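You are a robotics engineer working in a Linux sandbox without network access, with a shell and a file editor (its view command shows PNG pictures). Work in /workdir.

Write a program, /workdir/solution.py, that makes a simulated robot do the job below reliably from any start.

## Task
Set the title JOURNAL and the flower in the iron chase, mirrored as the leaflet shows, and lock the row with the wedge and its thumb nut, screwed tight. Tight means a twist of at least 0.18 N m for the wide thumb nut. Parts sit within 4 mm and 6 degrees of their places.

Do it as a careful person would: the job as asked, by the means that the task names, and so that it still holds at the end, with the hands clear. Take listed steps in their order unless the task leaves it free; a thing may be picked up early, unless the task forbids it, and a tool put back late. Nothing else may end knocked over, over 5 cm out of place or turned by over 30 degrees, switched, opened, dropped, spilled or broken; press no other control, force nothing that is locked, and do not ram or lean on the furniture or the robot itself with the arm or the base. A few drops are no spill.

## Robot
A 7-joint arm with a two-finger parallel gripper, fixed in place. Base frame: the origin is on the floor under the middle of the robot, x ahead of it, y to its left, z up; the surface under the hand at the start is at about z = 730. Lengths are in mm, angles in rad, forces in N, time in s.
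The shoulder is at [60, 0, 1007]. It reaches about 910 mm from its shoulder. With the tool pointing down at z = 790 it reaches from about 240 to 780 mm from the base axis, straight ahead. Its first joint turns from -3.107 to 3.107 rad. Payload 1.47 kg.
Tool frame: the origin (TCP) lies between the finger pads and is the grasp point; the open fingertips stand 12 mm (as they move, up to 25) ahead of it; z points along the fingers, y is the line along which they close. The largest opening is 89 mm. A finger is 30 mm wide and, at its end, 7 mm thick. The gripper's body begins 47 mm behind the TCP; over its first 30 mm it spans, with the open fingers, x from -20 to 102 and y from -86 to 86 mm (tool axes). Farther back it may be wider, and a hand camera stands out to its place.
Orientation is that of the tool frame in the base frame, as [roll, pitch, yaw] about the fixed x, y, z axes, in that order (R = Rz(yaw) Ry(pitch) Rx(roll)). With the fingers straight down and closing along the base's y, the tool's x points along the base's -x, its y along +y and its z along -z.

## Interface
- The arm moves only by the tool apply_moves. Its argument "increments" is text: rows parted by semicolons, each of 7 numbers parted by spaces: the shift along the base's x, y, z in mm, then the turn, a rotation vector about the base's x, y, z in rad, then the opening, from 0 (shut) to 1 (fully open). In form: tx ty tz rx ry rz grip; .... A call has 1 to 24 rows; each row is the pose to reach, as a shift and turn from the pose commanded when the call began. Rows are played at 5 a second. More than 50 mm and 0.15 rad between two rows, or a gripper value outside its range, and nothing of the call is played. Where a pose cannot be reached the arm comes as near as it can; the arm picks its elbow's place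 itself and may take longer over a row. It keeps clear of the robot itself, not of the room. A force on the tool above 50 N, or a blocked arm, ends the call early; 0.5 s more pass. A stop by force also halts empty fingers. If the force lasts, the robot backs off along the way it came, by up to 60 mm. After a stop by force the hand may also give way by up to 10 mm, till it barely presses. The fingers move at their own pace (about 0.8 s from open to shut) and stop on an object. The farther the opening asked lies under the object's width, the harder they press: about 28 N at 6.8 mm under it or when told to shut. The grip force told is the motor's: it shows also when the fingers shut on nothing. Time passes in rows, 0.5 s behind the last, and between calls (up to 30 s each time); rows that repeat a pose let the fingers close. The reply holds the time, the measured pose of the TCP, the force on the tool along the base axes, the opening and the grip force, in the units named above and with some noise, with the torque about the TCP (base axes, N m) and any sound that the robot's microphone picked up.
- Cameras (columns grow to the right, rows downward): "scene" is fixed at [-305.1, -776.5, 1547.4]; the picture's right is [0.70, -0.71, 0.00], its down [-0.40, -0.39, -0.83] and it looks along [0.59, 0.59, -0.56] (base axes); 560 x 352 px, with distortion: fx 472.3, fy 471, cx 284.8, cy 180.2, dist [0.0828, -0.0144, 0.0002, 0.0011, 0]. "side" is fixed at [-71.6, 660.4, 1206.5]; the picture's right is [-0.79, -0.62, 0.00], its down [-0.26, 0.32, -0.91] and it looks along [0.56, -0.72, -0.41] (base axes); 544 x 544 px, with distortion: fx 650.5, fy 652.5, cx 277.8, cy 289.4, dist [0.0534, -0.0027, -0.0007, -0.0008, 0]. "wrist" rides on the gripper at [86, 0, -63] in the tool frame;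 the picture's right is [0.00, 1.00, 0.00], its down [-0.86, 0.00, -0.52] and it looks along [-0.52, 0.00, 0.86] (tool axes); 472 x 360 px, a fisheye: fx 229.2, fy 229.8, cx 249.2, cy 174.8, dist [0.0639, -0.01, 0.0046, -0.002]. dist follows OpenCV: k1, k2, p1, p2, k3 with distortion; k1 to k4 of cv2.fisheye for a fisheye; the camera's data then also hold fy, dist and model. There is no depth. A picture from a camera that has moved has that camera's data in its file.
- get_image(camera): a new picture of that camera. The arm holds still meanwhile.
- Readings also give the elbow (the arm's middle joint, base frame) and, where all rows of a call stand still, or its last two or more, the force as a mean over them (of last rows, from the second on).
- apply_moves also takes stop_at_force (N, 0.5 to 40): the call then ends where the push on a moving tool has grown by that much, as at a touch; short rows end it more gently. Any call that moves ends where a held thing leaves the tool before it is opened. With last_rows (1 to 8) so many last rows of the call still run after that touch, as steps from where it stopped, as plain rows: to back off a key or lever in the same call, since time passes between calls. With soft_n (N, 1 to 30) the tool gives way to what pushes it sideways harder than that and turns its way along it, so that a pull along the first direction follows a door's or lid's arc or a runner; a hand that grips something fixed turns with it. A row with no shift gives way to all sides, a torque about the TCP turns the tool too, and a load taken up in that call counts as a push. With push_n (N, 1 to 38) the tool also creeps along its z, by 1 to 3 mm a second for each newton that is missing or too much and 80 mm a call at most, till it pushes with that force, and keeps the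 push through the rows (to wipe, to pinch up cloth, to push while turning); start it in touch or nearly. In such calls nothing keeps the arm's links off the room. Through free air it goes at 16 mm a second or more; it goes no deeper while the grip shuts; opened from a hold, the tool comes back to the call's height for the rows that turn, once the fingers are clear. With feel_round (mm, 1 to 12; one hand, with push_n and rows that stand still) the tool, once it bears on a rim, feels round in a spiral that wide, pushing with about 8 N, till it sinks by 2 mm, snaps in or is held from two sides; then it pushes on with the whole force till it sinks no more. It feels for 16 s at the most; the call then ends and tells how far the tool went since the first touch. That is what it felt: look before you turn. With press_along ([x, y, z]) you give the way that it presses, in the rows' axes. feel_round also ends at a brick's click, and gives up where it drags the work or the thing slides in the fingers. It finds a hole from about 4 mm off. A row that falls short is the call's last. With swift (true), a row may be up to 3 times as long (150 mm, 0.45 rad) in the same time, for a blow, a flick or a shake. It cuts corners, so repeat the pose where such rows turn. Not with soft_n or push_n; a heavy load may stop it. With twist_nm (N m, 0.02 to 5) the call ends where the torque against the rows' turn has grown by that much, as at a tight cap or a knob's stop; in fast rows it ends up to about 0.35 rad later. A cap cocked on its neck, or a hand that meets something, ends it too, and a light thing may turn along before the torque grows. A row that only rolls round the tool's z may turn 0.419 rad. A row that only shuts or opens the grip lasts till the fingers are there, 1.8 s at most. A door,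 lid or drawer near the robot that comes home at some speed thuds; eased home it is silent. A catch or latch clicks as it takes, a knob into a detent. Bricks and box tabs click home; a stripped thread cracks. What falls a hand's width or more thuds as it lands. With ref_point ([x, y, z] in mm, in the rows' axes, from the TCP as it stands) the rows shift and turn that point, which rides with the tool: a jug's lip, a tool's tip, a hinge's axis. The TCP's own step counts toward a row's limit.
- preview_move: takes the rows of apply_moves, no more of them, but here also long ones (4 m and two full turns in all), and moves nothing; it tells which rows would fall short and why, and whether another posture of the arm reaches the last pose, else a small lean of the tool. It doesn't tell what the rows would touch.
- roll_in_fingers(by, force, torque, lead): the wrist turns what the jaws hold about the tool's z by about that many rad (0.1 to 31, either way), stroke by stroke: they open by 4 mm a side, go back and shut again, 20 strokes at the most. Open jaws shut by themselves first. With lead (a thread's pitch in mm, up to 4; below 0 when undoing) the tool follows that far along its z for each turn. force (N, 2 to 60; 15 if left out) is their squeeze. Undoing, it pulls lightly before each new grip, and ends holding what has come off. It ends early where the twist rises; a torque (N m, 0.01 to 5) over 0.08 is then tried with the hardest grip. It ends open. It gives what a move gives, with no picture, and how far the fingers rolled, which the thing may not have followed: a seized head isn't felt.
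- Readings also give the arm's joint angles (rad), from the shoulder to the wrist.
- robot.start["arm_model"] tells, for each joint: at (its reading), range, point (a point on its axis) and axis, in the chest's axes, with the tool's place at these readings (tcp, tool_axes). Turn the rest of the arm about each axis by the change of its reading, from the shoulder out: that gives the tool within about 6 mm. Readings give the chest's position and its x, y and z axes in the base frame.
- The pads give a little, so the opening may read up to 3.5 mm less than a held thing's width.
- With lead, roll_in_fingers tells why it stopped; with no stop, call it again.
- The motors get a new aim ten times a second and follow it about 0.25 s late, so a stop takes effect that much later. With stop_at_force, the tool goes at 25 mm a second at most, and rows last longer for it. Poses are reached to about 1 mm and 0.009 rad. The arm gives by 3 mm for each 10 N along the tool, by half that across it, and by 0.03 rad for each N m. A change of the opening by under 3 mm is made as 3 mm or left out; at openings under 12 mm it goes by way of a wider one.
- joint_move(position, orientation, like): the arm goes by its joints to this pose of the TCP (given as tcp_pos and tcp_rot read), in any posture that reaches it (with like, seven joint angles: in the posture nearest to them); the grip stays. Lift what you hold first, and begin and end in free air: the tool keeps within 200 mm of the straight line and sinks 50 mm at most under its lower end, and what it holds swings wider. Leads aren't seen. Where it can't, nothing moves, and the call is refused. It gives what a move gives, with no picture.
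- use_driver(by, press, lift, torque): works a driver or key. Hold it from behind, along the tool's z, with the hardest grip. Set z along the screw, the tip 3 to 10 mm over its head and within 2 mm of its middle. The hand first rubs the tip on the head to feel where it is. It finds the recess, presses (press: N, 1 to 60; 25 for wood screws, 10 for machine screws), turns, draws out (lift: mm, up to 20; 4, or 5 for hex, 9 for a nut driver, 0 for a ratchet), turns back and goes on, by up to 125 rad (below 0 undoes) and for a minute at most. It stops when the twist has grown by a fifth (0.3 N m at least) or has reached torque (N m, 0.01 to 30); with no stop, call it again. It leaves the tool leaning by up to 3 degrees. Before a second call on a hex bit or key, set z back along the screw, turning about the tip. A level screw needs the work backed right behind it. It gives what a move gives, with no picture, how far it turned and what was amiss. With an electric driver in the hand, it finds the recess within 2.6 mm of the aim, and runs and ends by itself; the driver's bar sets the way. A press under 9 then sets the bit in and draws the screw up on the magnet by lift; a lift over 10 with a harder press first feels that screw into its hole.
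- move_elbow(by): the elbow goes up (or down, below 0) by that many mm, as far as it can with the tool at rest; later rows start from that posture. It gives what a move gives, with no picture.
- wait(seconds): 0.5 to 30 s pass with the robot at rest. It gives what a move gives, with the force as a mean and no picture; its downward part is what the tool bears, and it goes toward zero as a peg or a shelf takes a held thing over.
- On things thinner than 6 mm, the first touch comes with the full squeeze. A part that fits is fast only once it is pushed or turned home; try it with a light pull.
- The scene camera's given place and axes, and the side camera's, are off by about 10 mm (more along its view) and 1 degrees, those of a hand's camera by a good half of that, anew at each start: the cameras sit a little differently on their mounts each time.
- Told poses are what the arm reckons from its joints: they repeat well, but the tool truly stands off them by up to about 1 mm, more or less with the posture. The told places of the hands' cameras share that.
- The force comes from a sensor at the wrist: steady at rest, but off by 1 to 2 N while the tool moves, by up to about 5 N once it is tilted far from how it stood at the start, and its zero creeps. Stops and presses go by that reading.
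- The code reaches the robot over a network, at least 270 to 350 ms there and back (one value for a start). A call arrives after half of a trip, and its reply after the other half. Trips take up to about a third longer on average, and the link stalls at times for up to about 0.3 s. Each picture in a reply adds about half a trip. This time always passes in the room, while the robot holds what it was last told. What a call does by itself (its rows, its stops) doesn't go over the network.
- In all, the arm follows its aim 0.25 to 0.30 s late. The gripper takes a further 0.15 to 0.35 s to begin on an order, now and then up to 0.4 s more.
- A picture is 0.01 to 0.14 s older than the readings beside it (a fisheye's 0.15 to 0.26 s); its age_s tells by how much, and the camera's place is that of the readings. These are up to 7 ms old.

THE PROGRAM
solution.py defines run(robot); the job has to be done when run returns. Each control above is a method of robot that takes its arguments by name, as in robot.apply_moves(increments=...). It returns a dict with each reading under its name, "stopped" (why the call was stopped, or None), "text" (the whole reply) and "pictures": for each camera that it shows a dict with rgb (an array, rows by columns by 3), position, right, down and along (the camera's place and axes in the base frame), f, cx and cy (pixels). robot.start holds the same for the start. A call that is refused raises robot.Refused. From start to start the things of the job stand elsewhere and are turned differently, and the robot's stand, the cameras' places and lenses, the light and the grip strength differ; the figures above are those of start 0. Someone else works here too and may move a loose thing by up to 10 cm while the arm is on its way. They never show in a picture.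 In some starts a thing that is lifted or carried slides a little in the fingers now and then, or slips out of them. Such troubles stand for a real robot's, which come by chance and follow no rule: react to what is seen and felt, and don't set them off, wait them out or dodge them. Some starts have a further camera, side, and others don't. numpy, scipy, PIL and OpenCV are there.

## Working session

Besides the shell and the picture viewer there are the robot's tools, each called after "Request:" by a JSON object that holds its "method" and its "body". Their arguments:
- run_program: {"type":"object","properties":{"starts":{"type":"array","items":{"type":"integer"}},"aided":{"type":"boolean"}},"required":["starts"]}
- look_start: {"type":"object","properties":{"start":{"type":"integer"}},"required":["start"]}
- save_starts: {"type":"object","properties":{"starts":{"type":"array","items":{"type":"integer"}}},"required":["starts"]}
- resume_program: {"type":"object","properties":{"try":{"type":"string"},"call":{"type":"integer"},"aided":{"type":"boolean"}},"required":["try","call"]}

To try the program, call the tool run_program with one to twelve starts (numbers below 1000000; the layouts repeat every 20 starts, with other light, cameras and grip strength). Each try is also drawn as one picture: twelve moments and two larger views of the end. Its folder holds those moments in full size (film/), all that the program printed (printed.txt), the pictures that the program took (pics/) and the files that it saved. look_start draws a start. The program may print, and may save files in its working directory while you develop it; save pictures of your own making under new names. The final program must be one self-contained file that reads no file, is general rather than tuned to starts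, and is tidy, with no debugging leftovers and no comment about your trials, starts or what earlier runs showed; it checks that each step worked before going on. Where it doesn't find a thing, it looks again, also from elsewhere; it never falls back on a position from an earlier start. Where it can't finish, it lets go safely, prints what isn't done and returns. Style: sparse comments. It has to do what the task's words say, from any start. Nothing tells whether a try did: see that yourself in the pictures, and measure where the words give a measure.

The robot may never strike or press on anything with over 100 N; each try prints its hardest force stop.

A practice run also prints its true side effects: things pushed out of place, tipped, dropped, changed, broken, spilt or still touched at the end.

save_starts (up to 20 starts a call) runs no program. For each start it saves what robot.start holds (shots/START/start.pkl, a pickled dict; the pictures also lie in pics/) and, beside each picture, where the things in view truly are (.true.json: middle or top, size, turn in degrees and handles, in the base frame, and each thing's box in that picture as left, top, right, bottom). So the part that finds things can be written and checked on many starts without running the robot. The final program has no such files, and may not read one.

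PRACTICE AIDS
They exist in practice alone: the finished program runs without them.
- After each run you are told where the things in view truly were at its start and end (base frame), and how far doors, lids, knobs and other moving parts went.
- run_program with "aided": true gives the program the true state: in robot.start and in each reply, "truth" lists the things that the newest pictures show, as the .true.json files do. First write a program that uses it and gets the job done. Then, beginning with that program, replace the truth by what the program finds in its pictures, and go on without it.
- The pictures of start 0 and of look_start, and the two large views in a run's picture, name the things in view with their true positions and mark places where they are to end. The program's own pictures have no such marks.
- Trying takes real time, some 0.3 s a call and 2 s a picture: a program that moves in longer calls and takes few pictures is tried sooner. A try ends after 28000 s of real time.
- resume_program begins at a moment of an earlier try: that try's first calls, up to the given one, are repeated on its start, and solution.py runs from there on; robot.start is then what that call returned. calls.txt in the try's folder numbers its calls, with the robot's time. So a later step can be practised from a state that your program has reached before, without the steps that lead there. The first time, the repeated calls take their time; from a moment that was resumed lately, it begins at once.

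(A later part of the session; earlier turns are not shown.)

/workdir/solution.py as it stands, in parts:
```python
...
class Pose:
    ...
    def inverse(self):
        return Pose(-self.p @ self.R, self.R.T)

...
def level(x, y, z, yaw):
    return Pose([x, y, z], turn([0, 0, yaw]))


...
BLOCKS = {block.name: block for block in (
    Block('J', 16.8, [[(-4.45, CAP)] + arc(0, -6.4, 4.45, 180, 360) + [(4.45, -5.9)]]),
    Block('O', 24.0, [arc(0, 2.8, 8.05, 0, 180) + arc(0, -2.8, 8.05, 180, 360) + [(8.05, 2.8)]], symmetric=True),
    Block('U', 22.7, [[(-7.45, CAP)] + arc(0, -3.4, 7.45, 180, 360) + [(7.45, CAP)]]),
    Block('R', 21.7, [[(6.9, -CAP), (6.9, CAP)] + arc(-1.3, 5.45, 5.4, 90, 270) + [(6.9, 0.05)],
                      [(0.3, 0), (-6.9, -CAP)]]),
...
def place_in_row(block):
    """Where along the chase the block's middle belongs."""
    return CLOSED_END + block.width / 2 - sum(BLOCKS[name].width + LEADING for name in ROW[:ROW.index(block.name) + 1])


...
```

View /workdir/runs/048_start85/film.png

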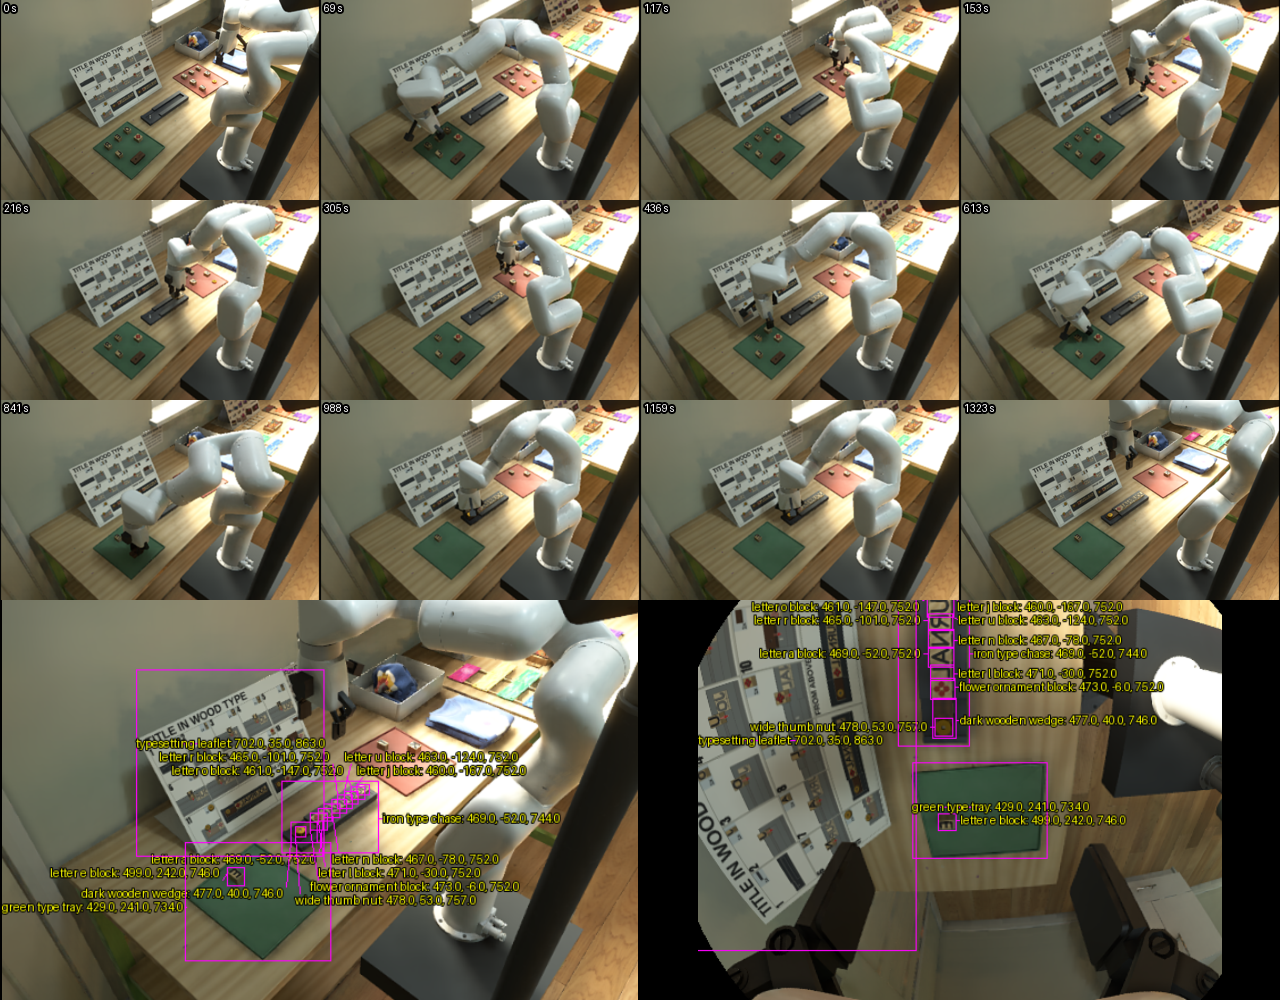

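View /workdir/runs/048_start86/film.png

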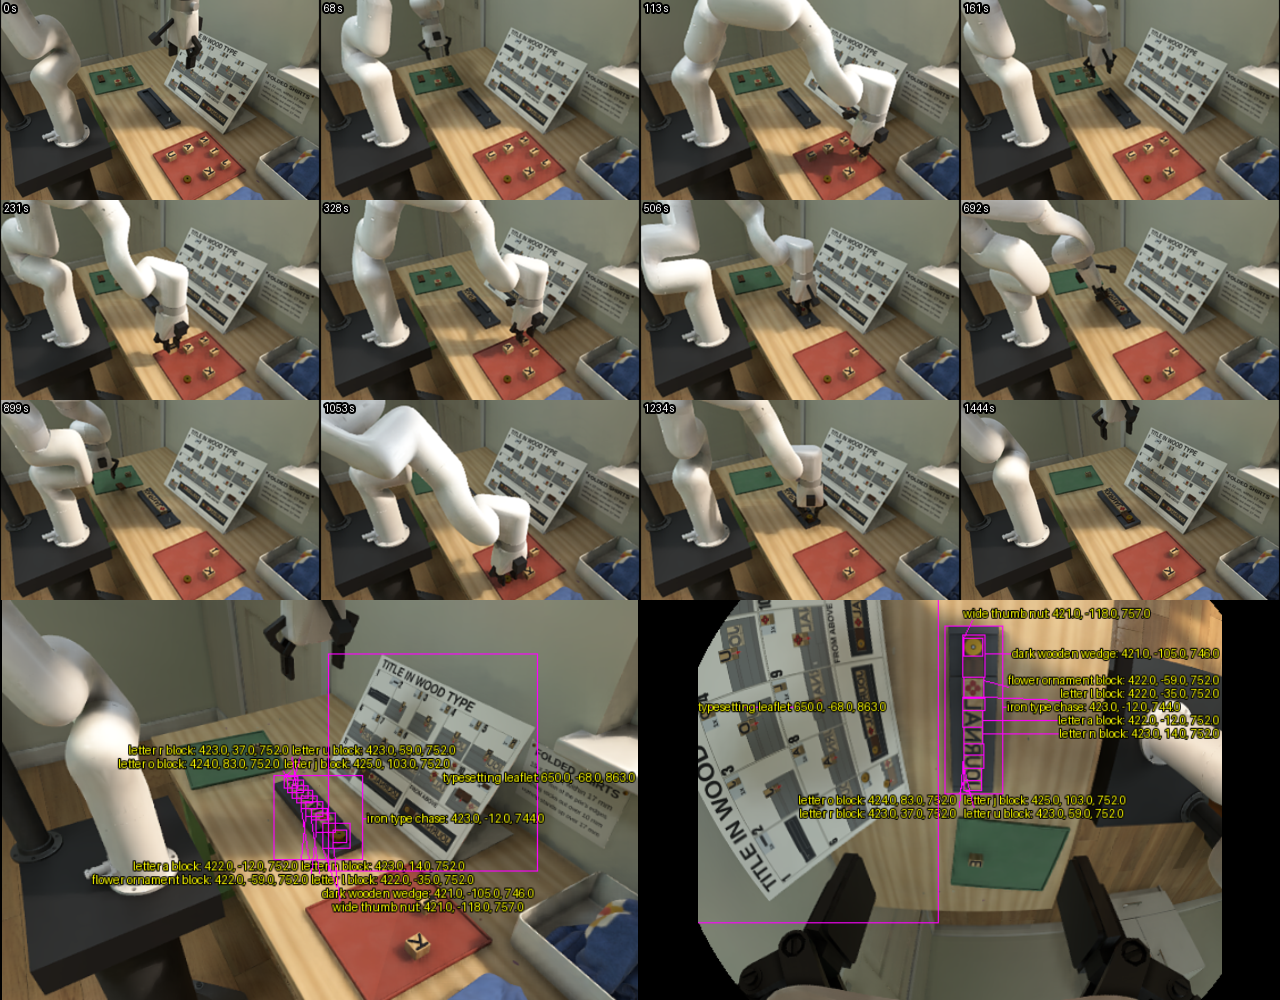

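```bash
cd /workdir && ls runs/048_start85 && ls runs/048_start85/pics | tail -8 && cat psheet.py && tail -15 runs/048_start85/calls.txt | cut -c1-200
```

```text
calls.txt
film
film.png
pics
printed.txt
solution.py
531_wrist.json
531_wrist.png
536_wrist.json
536_wrist.png
538_wrist.json
538_wrist.png
540_wrist.json
540_wrist.png
"""psheet.py RUN first last cols scale [x0 y0 x1 y1]: the program's wrist pictures with their numbers"""
import sys,glob,cv2,numpy as np,os
run,a,b,cols,sc=sys.argv[1],int(sys.argv[2]),int(sys.argv[3]),int(sys.argv[4]),float(sys.argv[5]); box=list(map(int,sys.argv[6:10])) or [0,0,472,360]
ims=[]
for f in sorted(glob.glob(f'runs/{run}/pics/*_wrist.png')):
    n=int(os.path.basename(f).split('_')[0])
    if a<=n<=b:
        im=cv2.imread(f)[box[1]:box[3],box[0]:box[2]]; im=(255*(im/255.)**0.75).astype(np.uint8); im=cv2.resize(im,None,fx=sc,fy=sc,interpolation=cv2.INTER_CUBIC); cv2.putText(im,str(n),(4,16),0,.55,(0,255,255),2); ims.append(im)
while len(ims)%cols: ims.append(0*ims[0])
cv2.imwrite('v/a.png',np.vstack([np.hstack(ims[i:i+cols]) for i in range(0,len(ims),cols)]))
475 1302.1 s apply_moves
476 1303.6 s apply_moves
477 1304.0 s get_image
478 1306.4 s apply_moves
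479 1310.1 s apply_moves
480 1311.6 s apply_moves
481 1313.4 s apply_moves
482 1313.7 s get_image
483 1315.4 s apply_moves
484 1315.8 s get_image
485 1317.4 s apply_moves
486 1317.8 s get_image
487 1319.1 s apply_moves
488 1320.2 s apply_moves
489 1323.0 s apply_moves
```

```bash
cd /workdir && python3 - <<'E'
import glob,cv2,numpy as np,os,json
rows=[]
for s in [84,85,86,87,88,89,90,91,92,94]:
    fs=sorted(glob.glob(f'runs/048_start{s}/pics/*_wrist.png'),key=lambda f:int(os.path.basename(f).split('_')[0]))
    im=cv2.imread(fs[-2])
    im=(255*(im/255.)**0.75).astype(np.uint8)
    rows.append((s,im))
ims=[]
for s,im in rows:
    im=cv2.resize(im[20:340,60:420],None,fx=1.05,fy=1.05,interpolation=cv2.INTER_CUBIC); cv2.putText(im,str(s),(4,18),0,.6,(0,255,255),2); ims.append(im)
while len(ims)%4: ims.append(0*ims[0])
cv2.imwrite('v/a.png',np.vstack([np.hstack(ims[i:i+4]) for i in range(0,len(ims),4)]))
E
for s in 84 85 86 87 88 89 90 91 92 94; do echo $s $(grep -c roll_in runs/048_start$s/calls.txt) $(grep -i "force" runs/048_start$s/printed.txt | head -1); done
```

```text
84 26
85 26
86 26
87 26
88 26
89 26
90 26
91 26
92 26
94 26
```

View /workdir/v/a.png

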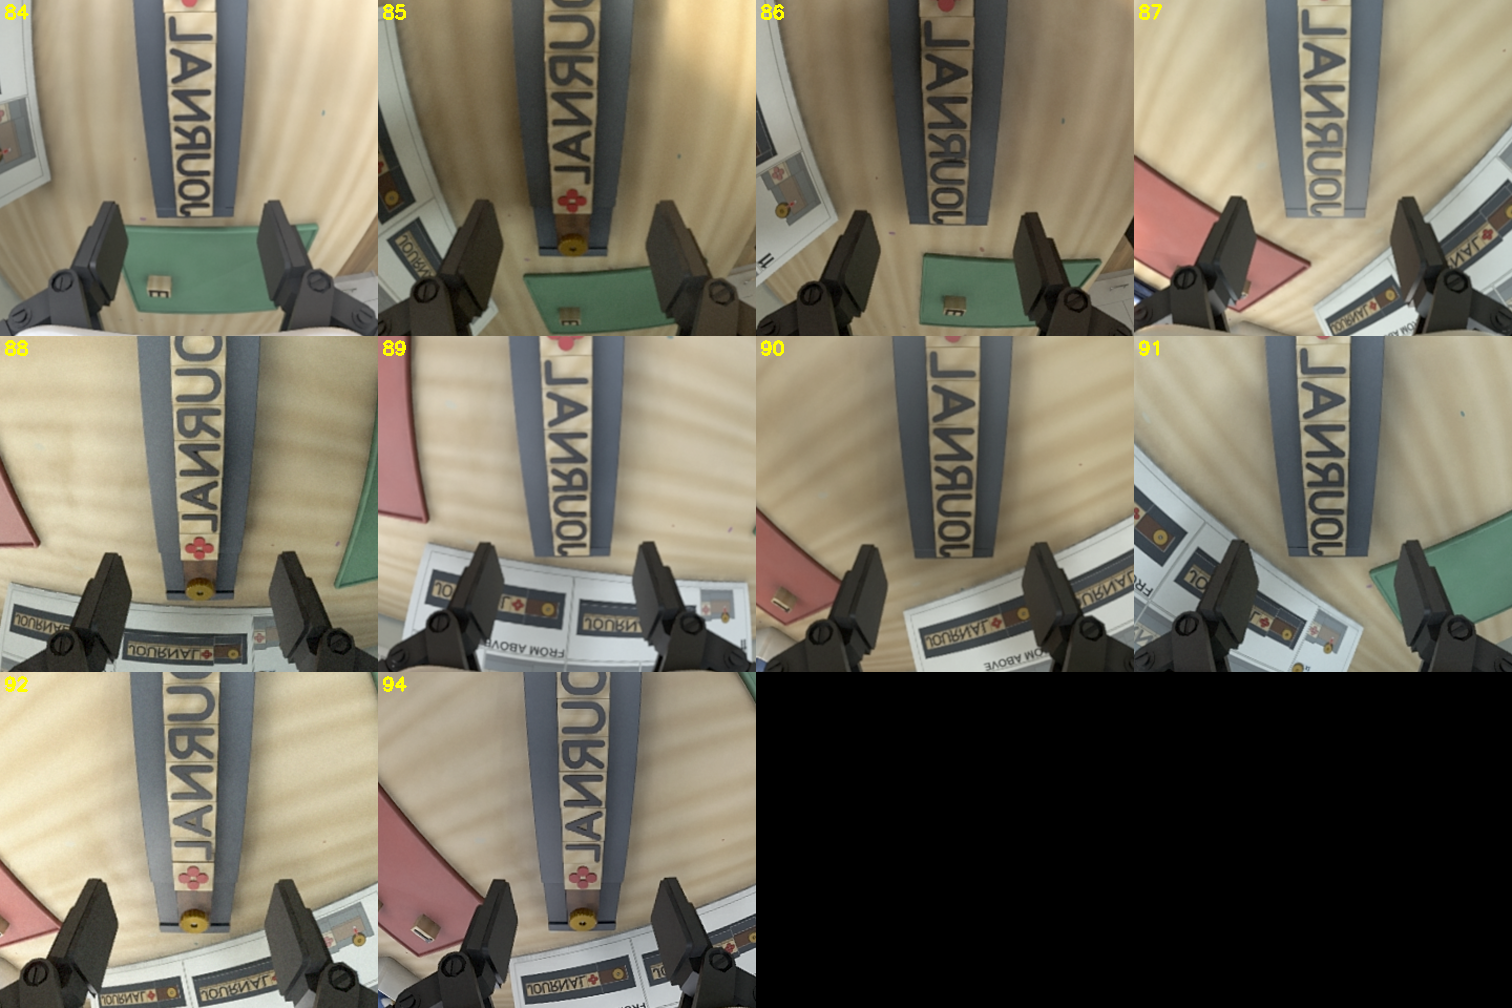

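Request:
{"method": "run_program", "body": {"starts": [96,97,98,99,100,101,102,103,113,115]}}

```text
start 96: the program ran to its end; ended at 954 s after 353 calls; force stops 0; side effects: none; picture: runs/049_start96/film.png
truly, at the start (base frame, mm): iron type chase middle [577.0, 122.0, 744.0], turned -131.0 degrees; letter j block middle [578.0, -293.0, 746.0], turned -102.0 degrees; letter o block middle [587.0, 328.0, 746.0], turned -97.0 degrees; letter u block middle [474.0, -144.0, 746.0], turned -103.0 degrees; letter r block middle [592.0, 444.0, 746.0], turned -95.0 degrees; letter n block middle [609.0, -181.0, 746.0], turned -101.0 degrees; letter a block middle [541.0, -163.0, 746.0], turned -102.0 degrees; letter l block middle [522.0, 447.0, 746.0], turned -97.0 degrees; flower ornament block middle [517.0, 331.0, 746.0], turned -91.0 degrees; dark wooden wedge middle [451.0, 409.0, 740.0], turned -93.0 degrees; wide thumb nut middle [448.0, -239.0, 739.0], turned -105.0 degrees; green type tray middle [520.0, 389.0, 734.0], turned -93.0 degrees; letter e block middle [590.0, 386.0, 746.0], turned -95.0 degrees; typesetting leaflet middle [837.0, 90.0, 863.0], turned -89.0 degrees
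truly, at the end (base frame, mm): iron type chase middle [578.0, 123.0, 744.0], turned -131.0 degrees; letter j block middle [501.0, 36.0, 752.0], turned -131.0 degrees; letter o block middle [515.0, 51.0, 752.0], turned -131.0 degrees; letter u block middle [530.0, 69.0, 752.0], turned -131.0 degrees; letter r block middle [545.0, 85.0, 752.0], turned -131.0 degrees; letter n block middle [560.0, 103.0, 752.0], turned -131.0 degrees; letter a block middle [578.0, 122.0, 752.0], turned -131.0 degrees; letter l block middle [592.0, 140.0, 752.0], turned -131.0 degrees; flower ornament block middle [608.0, 157.0, 752.0], turned -131.0 degrees; dark wooden wedge middle [639.0, 192.0, 746.0], turned -132.0 degrees; wide thumb nut middle [647.0, 201.0, 757.0], turned -47.0 degrees; green type tray middle [520.0, 389.0, 734.0], turned -93.0 degrees; letter e block middle [590.0, 386.0, 746.0], turned -95.0 degrees
The row is set and locked.

start 97: the program ran to its end; ended at 928 s after 346 calls; force stops 0; side effects: none; picture: runs/049_start97/film.png
truly, at the start (base frame, mm): iron type chase middle [501.0, 25.0, 744.0], turned -3.0 degrees; letter j block middle [522.0, -340.0, 746.0], turned -86.0 degrees; letter o block middle [549.0, 188.0, 746.0], turned -97.0 degrees; letter u block middle [380.0, -225.0, 746.0], turned -87.0 degrees; letter r block middle [554.0, 304.0, 746.0], turned -95.0 degrees; letter n block middle [520.0, -224.0, 746.0], turned -85.0 degrees; letter a block middle [450.0, -225.0, 746.0], turned -86.0 degrees; letter l block middle [484.0, 307.0, 746.0], turned -97.0 degrees; flower ornament block middle [479.0, 192.0, 746.0], turned -91.0 degrees; dark wooden wedge middle [412.0, 270.0, 740.0], turned -93.0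 degrees; wide thumb nut middle [381.0, -324.0, 739.0], turned -89.0 degrees; letter t block middle [521.0, -282.0, 746.0], turned -85.0 degrees; red type tray middle [451.0, -283.0, 734.0], turned -89.0 degrees; typesetting leaflet middle [771.0, -9.0, 863.0], turned -85.0 degrees; letter k block middle [452.0, -341.0, 746.0], turned -86.0 degrees; letter e block middle [551.0, 246.0, 746.0], turned -95.0 degrees
truly, at the end (base frame, mm): iron type chase middle [501.0, 24.0, 744.0], turned -3.0 degrees; letter j block middle [616.0, 19.0, 752.0], turned -3.0 degrees; letter o block middle [596.0, 20.0, 752.0], turned -3.0 degrees; letter u block middle [572.0, 21.0, 752.0], turned -3.0 degrees; letter r block middle [550.0, 22.0, 752.0], turned -3.0 degrees; letter n block middle [527.0, 23.0, 752.0], turned -3.0 degrees; letter a block middle [501.0, 24.0, 752.0], turned -3.0 degrees; letter l block middle [478.0, 26.0, 752.0], turned -3.0 degrees; flower ornament block middle [454.0, 26.0, 752.0], turned -3.0 degrees; dark wooden wedge middle [408.0, 29.0, 746.0], turned -3.0 degrees; wide thumb nut middle [395.0, 29.0, 757.0], turned 124.0 degrees; green type tray middle [481.0, 249.0, 734.0], turned -93.0 degrees; letter e block middle [551.0, 246.0, 746.0], turned -95.0 degrees; typesetting leaflet middle [771.0, -9.0, 863.0], turned -85.0 degrees
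The row is set and locked.

start 98: the program ran to its end; ended at 986 s after 360 calls; force stops 0; side effects: none; picture: runs/049_start98/film.png
truly, at the start (base frame, mm): iron type chase middle [409.0, -14.0, 744.0], turned 123.0 degrees; letter j block middle [470.0, -356.0, 746.0], turned -85.0 degrees; letter o block middle [496.0, 225.0, 746.0], turned -84.0 degrees; letter u block middle [326.0, -245.0, 746.0], turned -86.0 degrees; letter r block middle [475.0, 339.0, 746.0], turned -82.0 degrees; letter n block middle [466.0, -240.0, 746.0], turned -84.0 degrees; letter a block middle [396.0, -243.0, 746.0], turned -85.0 degrees; letter l block middle [406.0, 327.0, 746.0], turned -84.0 degrees; flower ornament block middle [427.0, 213.0, 746.0], turned -78.0 degrees; dark wooden wedge middle [345.0, 274.0, 740.0], turned -80.0 degrees; wide thumb nut middle [329.0, -344.0, 739.0], turned -88.0 degrees; letter e block middle [485.0, 282.0, 746.0], turned -82.0 degrees; green type tray middle [417.0, 270.0, 734.0], turned -80.0 degrees; typesetting leaflet middle [665.0, -97.0, 863.0], turned -82.0 degrees
truly, at the end (base frame, mm): iron type chase middle [407.0, -15.0, 744.0], turned 122.0 degrees; letter j block middle [346.0, 83.0, 752.0], turned 122.0 degrees; letter o block middle [357.0, 66.0, 752.0], turned 122.0 degrees; letter u block middle [369.0, 46.0, 752.0], turned 122.0 degrees; letter r block middle [381.0, 27.0, 752.0], turned 122.0 degrees; letter n block middle [394.0, 7.0, 752.0], turned 122.0 degrees; letter a block middle [408.0, -14.0, 752.0], turned 122.0 degrees; letter l block middle [419.0, -34.0, 752.0], turned 122.0 degrees; flower ornament block middle [433.0, -54.0, 752.0], turned 122.0 degrees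; dark wooden wedge middle [457.0, -93.0, 746.0], turned 122.0 degrees; wide thumb nut middle [464.0, -104.0, 757.0], turned 134.0 degrees; typesetting leaflet middle [665.0, -97.0, 863.0], turned -82.0 degrees; letter t block middle [468.0, -298.0, 746.0], turned -84.0 degrees; red type tray middle [398.0, -301.0, 734.0], turned -88.0 degrees; letter k block middle [400.0, -359.0, 746.0], turned -85.0 degrees
The row is set and locked.

start 99: the program ran to its end; ended at 951 s after 341 calls; force stops 0; side effects: none; picture: runs/049_start99/film.png
truly, at the start (base frame, mm): iron type chase middle [438.0, 54.0, 744.0], turned -23.0 degrees; letter j block middle [505.0, -360.0, 746.0], turned -95.0 degrees; letter o block middle [496.0, 253.0, 746.0], turned -92.0 degrees; letter u block middle [383.0, -226.0, 746.0], turned -96.0 degrees; letter r block middle [492.0, 369.0, 746.0], turned -90.0 degrees; letter n block middle [521.0, -245.0, 746.0], turned -94.0 degrees; letter a block middle [452.0, -235.0, 746.0], turned -95.0 degrees; letter l block middle [422.0, 366.0, 746.0], turned -92.0 degrees; flower ornament block middle [426.0, 250.0, 746.0], turned -86.0 degrees; dark wooden wedge middle [353.0, 323.0, 740.0], turned -88.0 degrees; wide thumb nut middle [369.0, -323.0, 739.0], turned -98.0 degrees; typesetting leaflet middle [710.0, -14.0, 863.0], turned -93.0 degrees; letter t block middle [513.0, -303.0, 746.0], turned -94.0 degrees; red type tray middle [444.0, -293.0, 734.0], turned -98.0 degrees; letter k block middle [436.0, -350.0, 746.0], turned -95.0 degrees
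truly, at the end (base frame, mm): iron type chase middle [438.0, 53.0, 744.0], turned -23.0 degrees; letter j block middle [544.0, 8.0, 752.0], turned -23.0 degrees; letter o block middle [525.0, 16.0, 752.0], turned -23.0 degrees; letter u block middle [504.0, 25.0, 752.0], turned -23.0 degrees; letter r block middle [483.0, 33.0, 752.0], turned -23.0 degrees; letter n block middle [462.0, 42.0, 752.0], turned -23.0 degrees; letter a block middle [438.0, 53.0, 752.0], turned -23.0 degrees; letter l block middle [417.0, 62.0, 752.0], turned -23.0 degrees; flower ornament block middle [395.0, 71.0, 752.0], turned -23.0 degrees; dark wooden wedge middle [352.0, 89.0, 746.0], turned -23.0 degrees; wide thumb nut middle [341.0, 94.0, 757.0], turned 96.0 degrees; typesetting leaflet middle [710.0, -14.0, 863.0], turned -93.0 degrees; letter e block middle [494.0, 311.0, 746.0], turned -90.0 degrees; green type tray middle [424.0, 308.0, 734.0], turned -88.0 degrees
The row is set and locked.

start 100: the program ran to its end; ended at 1054 s after 387 calls; force stops 0; side effects: none; picture: runs/049_start100/film.png
truly, at the start (base frame, mm): iron type chase middle [438.0, -97.0, 744.0], turned -18.0 degrees; letter j block middle [467.0, -383.0, 746.0], turned -91.0 degrees; letter o block middle [499.0, 226.0, 746.0], turned -89.0 degrees; letter u block middle [335.0, -257.0, 746.0], turned -92.0 degrees; letter r block middle [488.0, 342.0, 746.0], turned -87.0 degrees; letter n block middle [475.0, -267.0, 746.0], turned -90.0 degrees; letter a block middle [405.0, -262.0, 746.0], turned -91.0 degrees; letter l block middle [419.0, 336.0, 746.0], turned -89.0 degrees; flower ornament block middle [429.0, 220.0, 746.0], turned -83.0 degrees;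 dark wooden wedge middle [353.0, 289.0, 740.0], turned -85.0 degrees; wide thumb nut middle [328.0, -356.0, 739.0], turned -94.0 degrees; letter t block middle [471.0, -325.0, 746.0], turned -90.0 degrees; letter k block middle [397.0, -378.0, 746.0], turned -91.0 degrees; red type tray middle [401.0, -320.0, 734.0], turned -94.0 degrees; folded blue t-shirt middle [415.0, -585.0, 761.0], turned -89.0 degrees; folded blue t-shirt middle [425.0, -580.0, 740.0], turned -91.0 degrees
truly, at the end (base frame, mm): iron type chase middle [438.0, -97.0, 744.0], turned -18.0 degrees; letter j block middle [548.0, -134.0, 752.0], turned -18.0 degrees; letter o block middle [528.0, -127.0, 752.0], turned -18.0 degrees; letter u block middle [506.0, -120.0, 752.0], turned -18.0 degrees; letter r block middle [485.0, -113.0, 752.0], turned -18.0 degrees; letter n block middle [463.0, -106.0, 752.0], turned -18.0 degrees; letter a block middle [438.0, -98.0, 752.0], turned -18.0 degrees; letter l block middle [417.0, -90.0, 752.0], turned -18.0 degrees; flower ornament block middle [394.0, -83.0, 752.0], turned -18.0 degrees; dark wooden wedge middle [349.0, -68.0, 746.0], turned -18.0 degrees; wide thumb nut middle [338.0, -65.0, 757.0], turned 22.0 degrees; typesetting leaflet middle [712.0, -32.0, 863.0], turned -88.0 degrees; letter t block middle [471.0, -325.0, 746.0], turned -90.0 degrees; red type tray middle [401.0, -320.0, 734.0], turned -94.0 degrees; letter k block middle [397.0, -378.0, 746.0], turned -91.0 degrees
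wedge: the wedge slipped from the fingers
nut: the nut slipped from the fingers
The row is set and locked.

start 101: the program ran to its end; ended at 954 s after 344 calls; force stops 0; side effects: none; picture: runs/049_start101/film.png
truly, at the start (base frame, mm): iron type chase middle [606.0, 67.0, 744.0], turned -33.0 degrees; letter j block middle [668.0, -286.0, 746.0], turned -83.0 degrees; letter o block middle [648.0, 247.0, 746.0], turned -107.0 degrees; letter u block middle [520.0, -180.0, 746.0], turned -84.0 degrees; letter r block middle [674.0, 360.0, 746.0], turned -105.0 degrees; letter n block middle [660.0, -171.0, 746.0], turned -82.0 degrees; letter a block middle [590.0, -176.0, 746.0], turned -83.0 degrees; letter l block middle [606.0, 375.0, 746.0], turned -107.0 degrees; flower ornament block middle [580.0, 262.0, 746.0], turned -101.0 degrees; dark wooden wedge middle [528.0, 351.0, 740.0], turned -103.0 degrees; wide thumb nut middle [527.0, -279.0, 739.0], turned -86.0 degrees; red type tray middle [594.0, -233.0, 734.0], turned -86.0 degrees; letter k block middle [598.0, -291.0, 746.0], turned -83.0 degrees; letter t block middle [664.0, -229.0, 746.0], turned -82.0 degrees
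truly, at the end (base frame, mm): iron type chase middle [606.0, 67.0, 744.0], turned -33.0 degrees; letter j block middle [703.0, 4.0, 752.0], turned -33.0 degrees; letter o block middle [686.0, 16.0, 752.0], turned -33.0 degrees; letter u block middle [666.0, 29.0, 752.0], turned -33.0 degrees; letter r block middle [647.0, 40.0, 752.0], turned -33.0 degrees; letter n block middle [628.0, 53.0, 752.0], turned -33.0 degrees; letter a block middle [606.0, 67.0, 752.0], turned -33.0 degrees; letter l block middle [587.0, 80.0, 752.0], turned -33.0 degrees; flower ornament block middle [567.0, 92.0, 752.0], turned -33.0 degrees; dark wooden wedge middle [527.0, 118.0, 746.0], turned -33.0 degrees; wide thumb nut middle [517.0, 124.0, 757.0], turned -34.0 degrees
The row is set and locked.

start 102: the program ran to its end; ended at 974 s after 351 calls; force stops 0; side effects: none; picture: runs/049_start102/film.png
truly, at the start (base frame, mm): iron type chase middle [460.0, -16.0, 744.0], turned -167.0 degrees; letter j block middle [510.0, -309.0, 746.0], turned -96.0 degrees; letter o block middle [509.0, 302.0, 746.0], turned -80.0 degrees; letter u block middle [390.0, -173.0, 746.0], turned -97.0 degrees; letter r block middle [480.0, 414.0, 746.0], turned -78.0 degrees; letter n block middle [529.0, -195.0, 746.0], turned -95.0 degrees; letter a block middle [459.0, -184.0, 746.0], turned -96.0 degrees; letter l block middle [412.0, 397.0, 746.0], turned -80.0 degrees; flower ornament block middle [441.0, 284.0, 746.0], turned -74.0 degrees; dark wooden wedge middle [354.0, 340.0, 740.0], turned -76.0 degrees; wide thumb nut middle [375.0, -270.0, 739.0], turned -99.0 degrees; red type tray middle [450.0, -241.0, 734.0], turned -99.0 degrees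; letter t block middle [519.0, -252.0, 746.0], turned -95.0 degrees; letter k block middle [441.0, -298.0, 746.0], turned -96.0 degrees; typesetting leaflet middle [730.0, 16.0, 863.0], turned -94.0 degrees
truly, at the end (base frame, mm): iron type chase middle [460.0, -17.0, 744.0], turned -167.0 degrees; letter j block middle [348.0, -43.0, 752.0], turned -167.0 degrees; letter o block middle [368.0, -39.0, 752.0], turned -167.0 degrees; letter u block middle [391.0, -33.0, 752.0], turned -167.0 degrees; letter r block middle [412.0, -28.0, 752.0], turned -167.0 degrees; letter n block middle [435.0, -23.0, 752.0], turned -167.0 degrees; letter a block middle [460.0, -17.0, 752.0], turned -167.0 degrees; letter l block middle [482.0, -12.0, 752.0], turned -167.0 degrees; flower ornament block middle [505.0, -6.0, 752.0], turned -167.0 degrees; dark wooden wedge middle [551.0, 4.0, 746.0], turned -167.0 degrees; wide thumb nut middle [563.0, 7.0, 757.0], turned -62.0 degrees; typesetting leaflet middle [730.0, 16.0, 863.0], turned -94.0 degrees; red type tray middle [450.0, -241.0, 734.0], turned -99.0 degrees; letter t block middle [519.0, -252.0, 746.0], turned -95.0 degrees; letter k block middle [441.0, -298.0, 746.0], turned -96.0 degrees
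The row is set and locked.

start 103: the program ran to its end; ended at 1028 s after 365 calls; force stops 0; side effects: none; picture: runs/049_start103/film.png
truly, at the start (base frame, mm): iron type chase middle [488.0, 27.0, 744.0], turned 80.0 degrees; letter j block middle [524.0, -326.0, 746.0], turned -99.0 degrees; letter o block middle [493.0, 284.0, 746.0], turned -112.0 degrees; letter u block middle [410.0, -185.0, 746.0], turned -100.0 degrees; letter r block middle [528.0, 394.0, 746.0], turned -110.0 degrees; letter n block middle [548.0, -213.0, 746.0], turned -98.0 degrees; letter a block middle [479.0, -199.0, 746.0], turned -99.0 degrees; letter l block middle [462.0, 416.0, 746.0], turned -112.0 degrees; flower ornament block middle [426.0, 306.0, 746.0], turned -106.0 degrees; dark wooden wedge middle [383.0, 399.0, 740.0], turned -108.0 degrees; wide thumb nut middle [391.0, -281.0, 739.0], turned -102.0 degrees; red type tray middle [467.0, -255.0, 734.0], turned -102.0 degrees; letter t block middle [536.0, -269.0, 746.0], turned -98.0 degrees; letter k block middle [456.0, -312.0, 746.0], turned -99.0 degrees; typesetting leaflet middle [727.0, 106.0, 863.0], turned -85.0 degrees
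truly, at the end (base frame, mm): iron type chase middle [487.0, 26.0, 744.0], turned 80.0 degrees; letter j block middle [508.0, 140.0, 752.0], turned 80.0 degrees; letter o block middle [504.0, 120.0, 752.0], turned 80.0 degrees; letter u block middle [500.0, 97.0, 752.0], turned 80.0 degrees; letter r block middle [496.0, 75.0, 752.0], turned 80.0 degrees; letter n block middle [492.0, 52.0, 752.0], turned 80.0 degrees; letter a block middle [487.0, 27.0, 752.0], turned 80.0 degrees; letter l block middle [484.0, 4.0, 752.0], turned 80.0 degrees; flower ornament block middle [479.0, -19.0, 752.0], turned 80.0 degrees; dark wooden wedge middle [471.0, -66.0, 746.0], turned 80.0 degrees; wide thumb nut middle [469.0, -77.0, 757.0], turned 130.0 degrees; typesetting leaflet middle [727.0, 106.0, 863.0], turned -85.0 degrees; red type tray middle [467.0, -255.0, 734.0], turned -102.0 degrees
The row is set and locked.

start 113: the program ran to its end; ended at 999 s after 365 calls; force stops 0; side effects: none; picture: runs/049_start113/film.png
truly, at the start (base frame, mm): iron type chase middle [589.0, -83.0, 744.0], turned -14.0 degrees; letter j block middle [669.0, -406.0, 746.0], turned -92.0 degrees; letter o block middle [675.0, 165.0, 746.0], turned -74.0 degrees; letter u block middle [541.0, -277.0, 746.0], turned -93.0 degrees; letter r block middle [636.0, 274.0, 746.0], turned -72.0 degrees; letter n block middle [680.0, -290.0, 746.0], turned -91.0 degrees; letter a block middle [610.0, -284.0, 746.0], turned -92.0 degrees; letter l block middle [570.0, 251.0, 746.0], turned -74.0 degrees; flower ornament block middle [609.0, 141.0, 746.0], turned -68.0 degrees; dark wooden wedge middle [518.0, 188.0, 740.0], turned -70.0 degrees; wide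 thumb nut middle [531.0, -375.0, 739.0], turned -95.0 degrees; green type tray middle [590.0, 196.0, 734.0], turned -70.0 degrees
truly, at the end (base frame, mm): iron type chase middle [588.0, -83.0, 744.0], turned -14.0 degrees; letter j block middle [701.0, -111.0, 752.0], turned -14.0 degrees; letter o block middle [681.0, -105.0, 752.0], turned -14.0 degrees; letter u block middle [658.0, -100.0, 752.0], turned -14.0 degrees; letter r block middle [637.0, -95.0, 752.0], turned -14.0 degrees; letter n block middle [614.0, -89.0, 752.0], turned -14.0 degrees; letter a block middle [589.0, -83.0, 752.0], turned -14.0 degrees; letter l block middle [567.0, -78.0, 752.0], turned -14.0 degrees; flower ornament block middle [544.0, -72.0, 752.0], turned -14.0 degrees; dark wooden wedge middle [498.0, -61.0, 746.0], turned -14.0 degrees; wide thumb nut middle [486.0, -58.0, 757.0], turned 124.0 degrees
The row is set and locked.

start 115: the program ran to its end; ended at 1065 s after 362 calls; force stops 0; side effects: none; picture: runs/049_start115/film.png
truly, at the start (base frame, mm): iron type chase middle [502.0, -14.0, 744.0], turned 18.0 degrees; letter j block middle [551.0, -444.0, 746.0], turned -91.0 degrees; letter o block middle [550.0, 195.0, 746.0], turned -102.0 degrees; letter u block middle [420.0, -318.0, 746.0], turned -92.0 degrees; letter r block middle [567.0, 310.0, 746.0], turned -100.0 degrees; letter n block middle [560.0, -328.0, 746.0], turned -90.0 degrees; letter a block middle [490.0, -323.0, 746.0], turned -91.0 degrees; letter l block middle [497.0, 320.0, 746.0], turned -102.0 degrees; flower ornament block middle [481.0, 205.0, 746.0], turned -96.0 degrees; dark wooden wedge middle [422.0, 289.0, 740.0], turned -98.0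 degrees; wide thumb nut middle [413.0, -416.0, 739.0], turned -94.0 degrees; typesetting leaflet middle [775.0, -128.0, 863.0], turned -89.0 degrees; red type tray middle [486.0, -381.0, 734.0], turned -94.0 degrees; letter t block middle [555.0, -386.0, 746.0], turned -90.0 degrees; letter k block middle [481.0, -438.0, 746.0], turned -91.0 degrees
truly, at the end (base frame, mm): iron type chase middle [502.0, -15.0, 744.0], turned 18.0 degrees; letter j block middle [612.0, 20.0, 752.0], turned 18.0 degrees; letter o block middle [593.0, 14.0, 752.0], turned 18.0 degrees; letter u block middle [570.0, 7.0, 752.0], turned 18.0 degrees; letter r block middle [549.0, 0.0, 752.0], turned 18.0 degrees; letter n block middle [527.0, -7.0, 752.0], turned 18.0 degrees; letter a block middle [502.0, -15.0, 752.0], turned 18.0 degrees; letter l block middle [481.0, -22.0, 752.0], turned 18.0 degrees; flower ornament block middle [458.0, -29.0, 752.0], turned 18.0 degrees; dark wooden wedge middle [414.0, -44.0, 746.0], turned 18.0 degrees; wide thumb nut middle [402.0, -48.0, 757.0], turned -52.0 degrees; typesetting leaflet middle [775.0, -128.0, 863.0], turned -89.0 degrees; letter e block middle [558.0, 252.0, 746.0], turned -100.0 degrees; green type tray middle [489.0, 262.0, 734.0], turned -98.0 degrees
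The row is set and locked.
```

```bash
cd /workdir && python3 - <<'E'
import glob,cv2,numpy as np,os
ims=[]
for s in [96,97,98,99,100,101,102,103,113,115]:
    fs=sorted(glob.glob(f'runs/049_start{s}/pics/*_wrist.png'),key=lambda f:int(os.path.basename(f).split('_')[0]))
    im=(255*(cv2.imread(fs[-1])/255.)**0.75).astype(np.uint8)
    im=im[0:340,70:420].copy(); cv2.putText(im,str(s),(4,18),0,.6,(0,255,255),2); ims.append(im)
while len(ims)%4: ims.append(0*ims[0])
cv2.imwrite('v/a.png',np.vstack([np.hstack(ims[i:i+4]) for i in range(0,len(ims),4)]))
# true end positions copied from the last ten replies: chase, J O U R N A L flower, wedge, nut
E={96:[(578,123,-131),(501,36),(515,51),(530,69),(545,85),(560,103),(578,122),(592,140),(608,157),(639,192),(647,201)],
97:[(501,24,-3),(616,19),(596,20),(572,21),(550,22),(527,23),(501,24),(478,26),(454,26),(408,29),(395,29)],
98:[(407,-15,122),(346,83),(357,66),(369,46),(381,27),(394,7),(408,-14),(419,-34),(433,-54),(457,-93),(464,-104)],
99:[(438,53,-23),(544,8),(525,16),(504,25),(483,33),(462,42),(438,53),(417,62),(395,71),(352,89),(341,94)],
100:[(438,-97,-18),(548,-134),(528,-127),(506,-120),(485,-113),(463,-106),(438,-98),(417,-90),(394,-83),(349,-68),(338,-65)],
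101:[(606,67,-33),(703,4),(686,16),(666,29),(647,40),(628,53),(606,67),(587,80),(567,92),(527,118),(517,124)],
102:[(460,-17,-167),(348,-43),(368,-39),(391,-33),(412,-28),(435,-23),(460,-17),(482,-12),(505,-6),(551,4),(563,7)],
103:[(487,26,80),(508,140),(504,120),(500,97),(496,75),(492,52),(487,27),(484,4),(479,-19),(471,-66),(469,-77)],
113:[(588,-83,-14),(701,-111),(681,-105),(658,-100),(637,-95),(614,-89),(589,-83),(567,-78),(544,-72),(498,-61),(486,-58)],
115:[(502,-15,18),(612,20),(593,14),(570,7),(549,0),(527,-7),(502,-15),(481,-22),(458,-29),(414,-44),(402,-48)]}
import importlib.util as u
sp=u.spec_from_file_location('s','solution.py'); m=u.module_from_spec(sp); sp.loader.exec_module(m)
want=[m.place_in_row(m.BLOCKS[n]) for n in m.ROW]+[m.STUD_X+12,m.STUD_X]
for s,v in E.items():
    c=m.level(v[0][0],v[0][1],0,np.radians(v[0][2])).inverse()
    p=c([[*q,0] for q in v[1:]]); print(s,'largest offset mm',round(float(np.hypot(p[:,0]-want,p[:,1]).max()),1))
E
for d in runs/048_* runs/049_*; do cmp -s $d/solution.py solution.py || echo differs $d; done; cat runs/048_*/printed.txt runs/049_*/printed.txt | sort | uniq -c; grep -n "open(\|import " solution.py
```

```text
96 largest offset mm 1.4
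97 largest offset mm 1.2
98 largest offset mm 1.4
99 largest offset mm 0.9
100 largest offset mm 1.2
101 largest offset mm 1.1
102 largest offset mm 1.0
103 largest offset mm 1.0
113 largest offset mm 1.2
115 largest offset mm 0.8
      1 L: the L slipped from the fingers
      1 N: the N slipped from the fingers
     20 The row is set and locked.
      1 nut: the arm fell short
      1 nut: the nut slipped from the fingers
      6 wedge: the wedge slipped from the fingers
2:from itertools import combinations, combinations_with_replacement, product
4:import cv2
5:import numpy as np
6:from scipy import ndimage
7:from scipy.optimize import least_squares
8:from scipy.spatial.transform import Rotation
```

View /workdir/v/a.png

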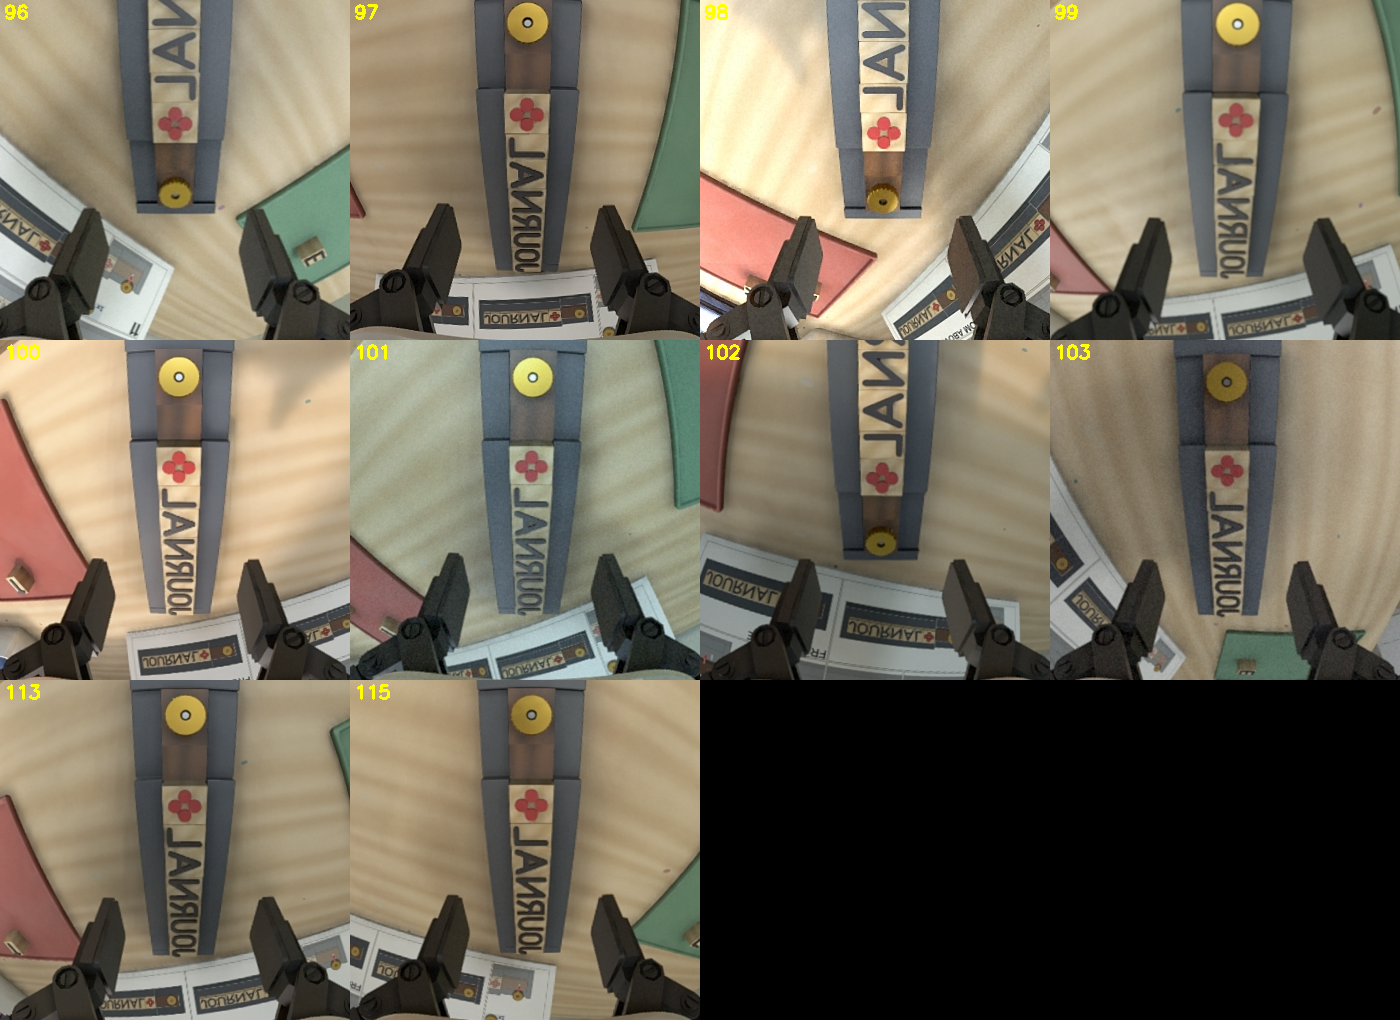

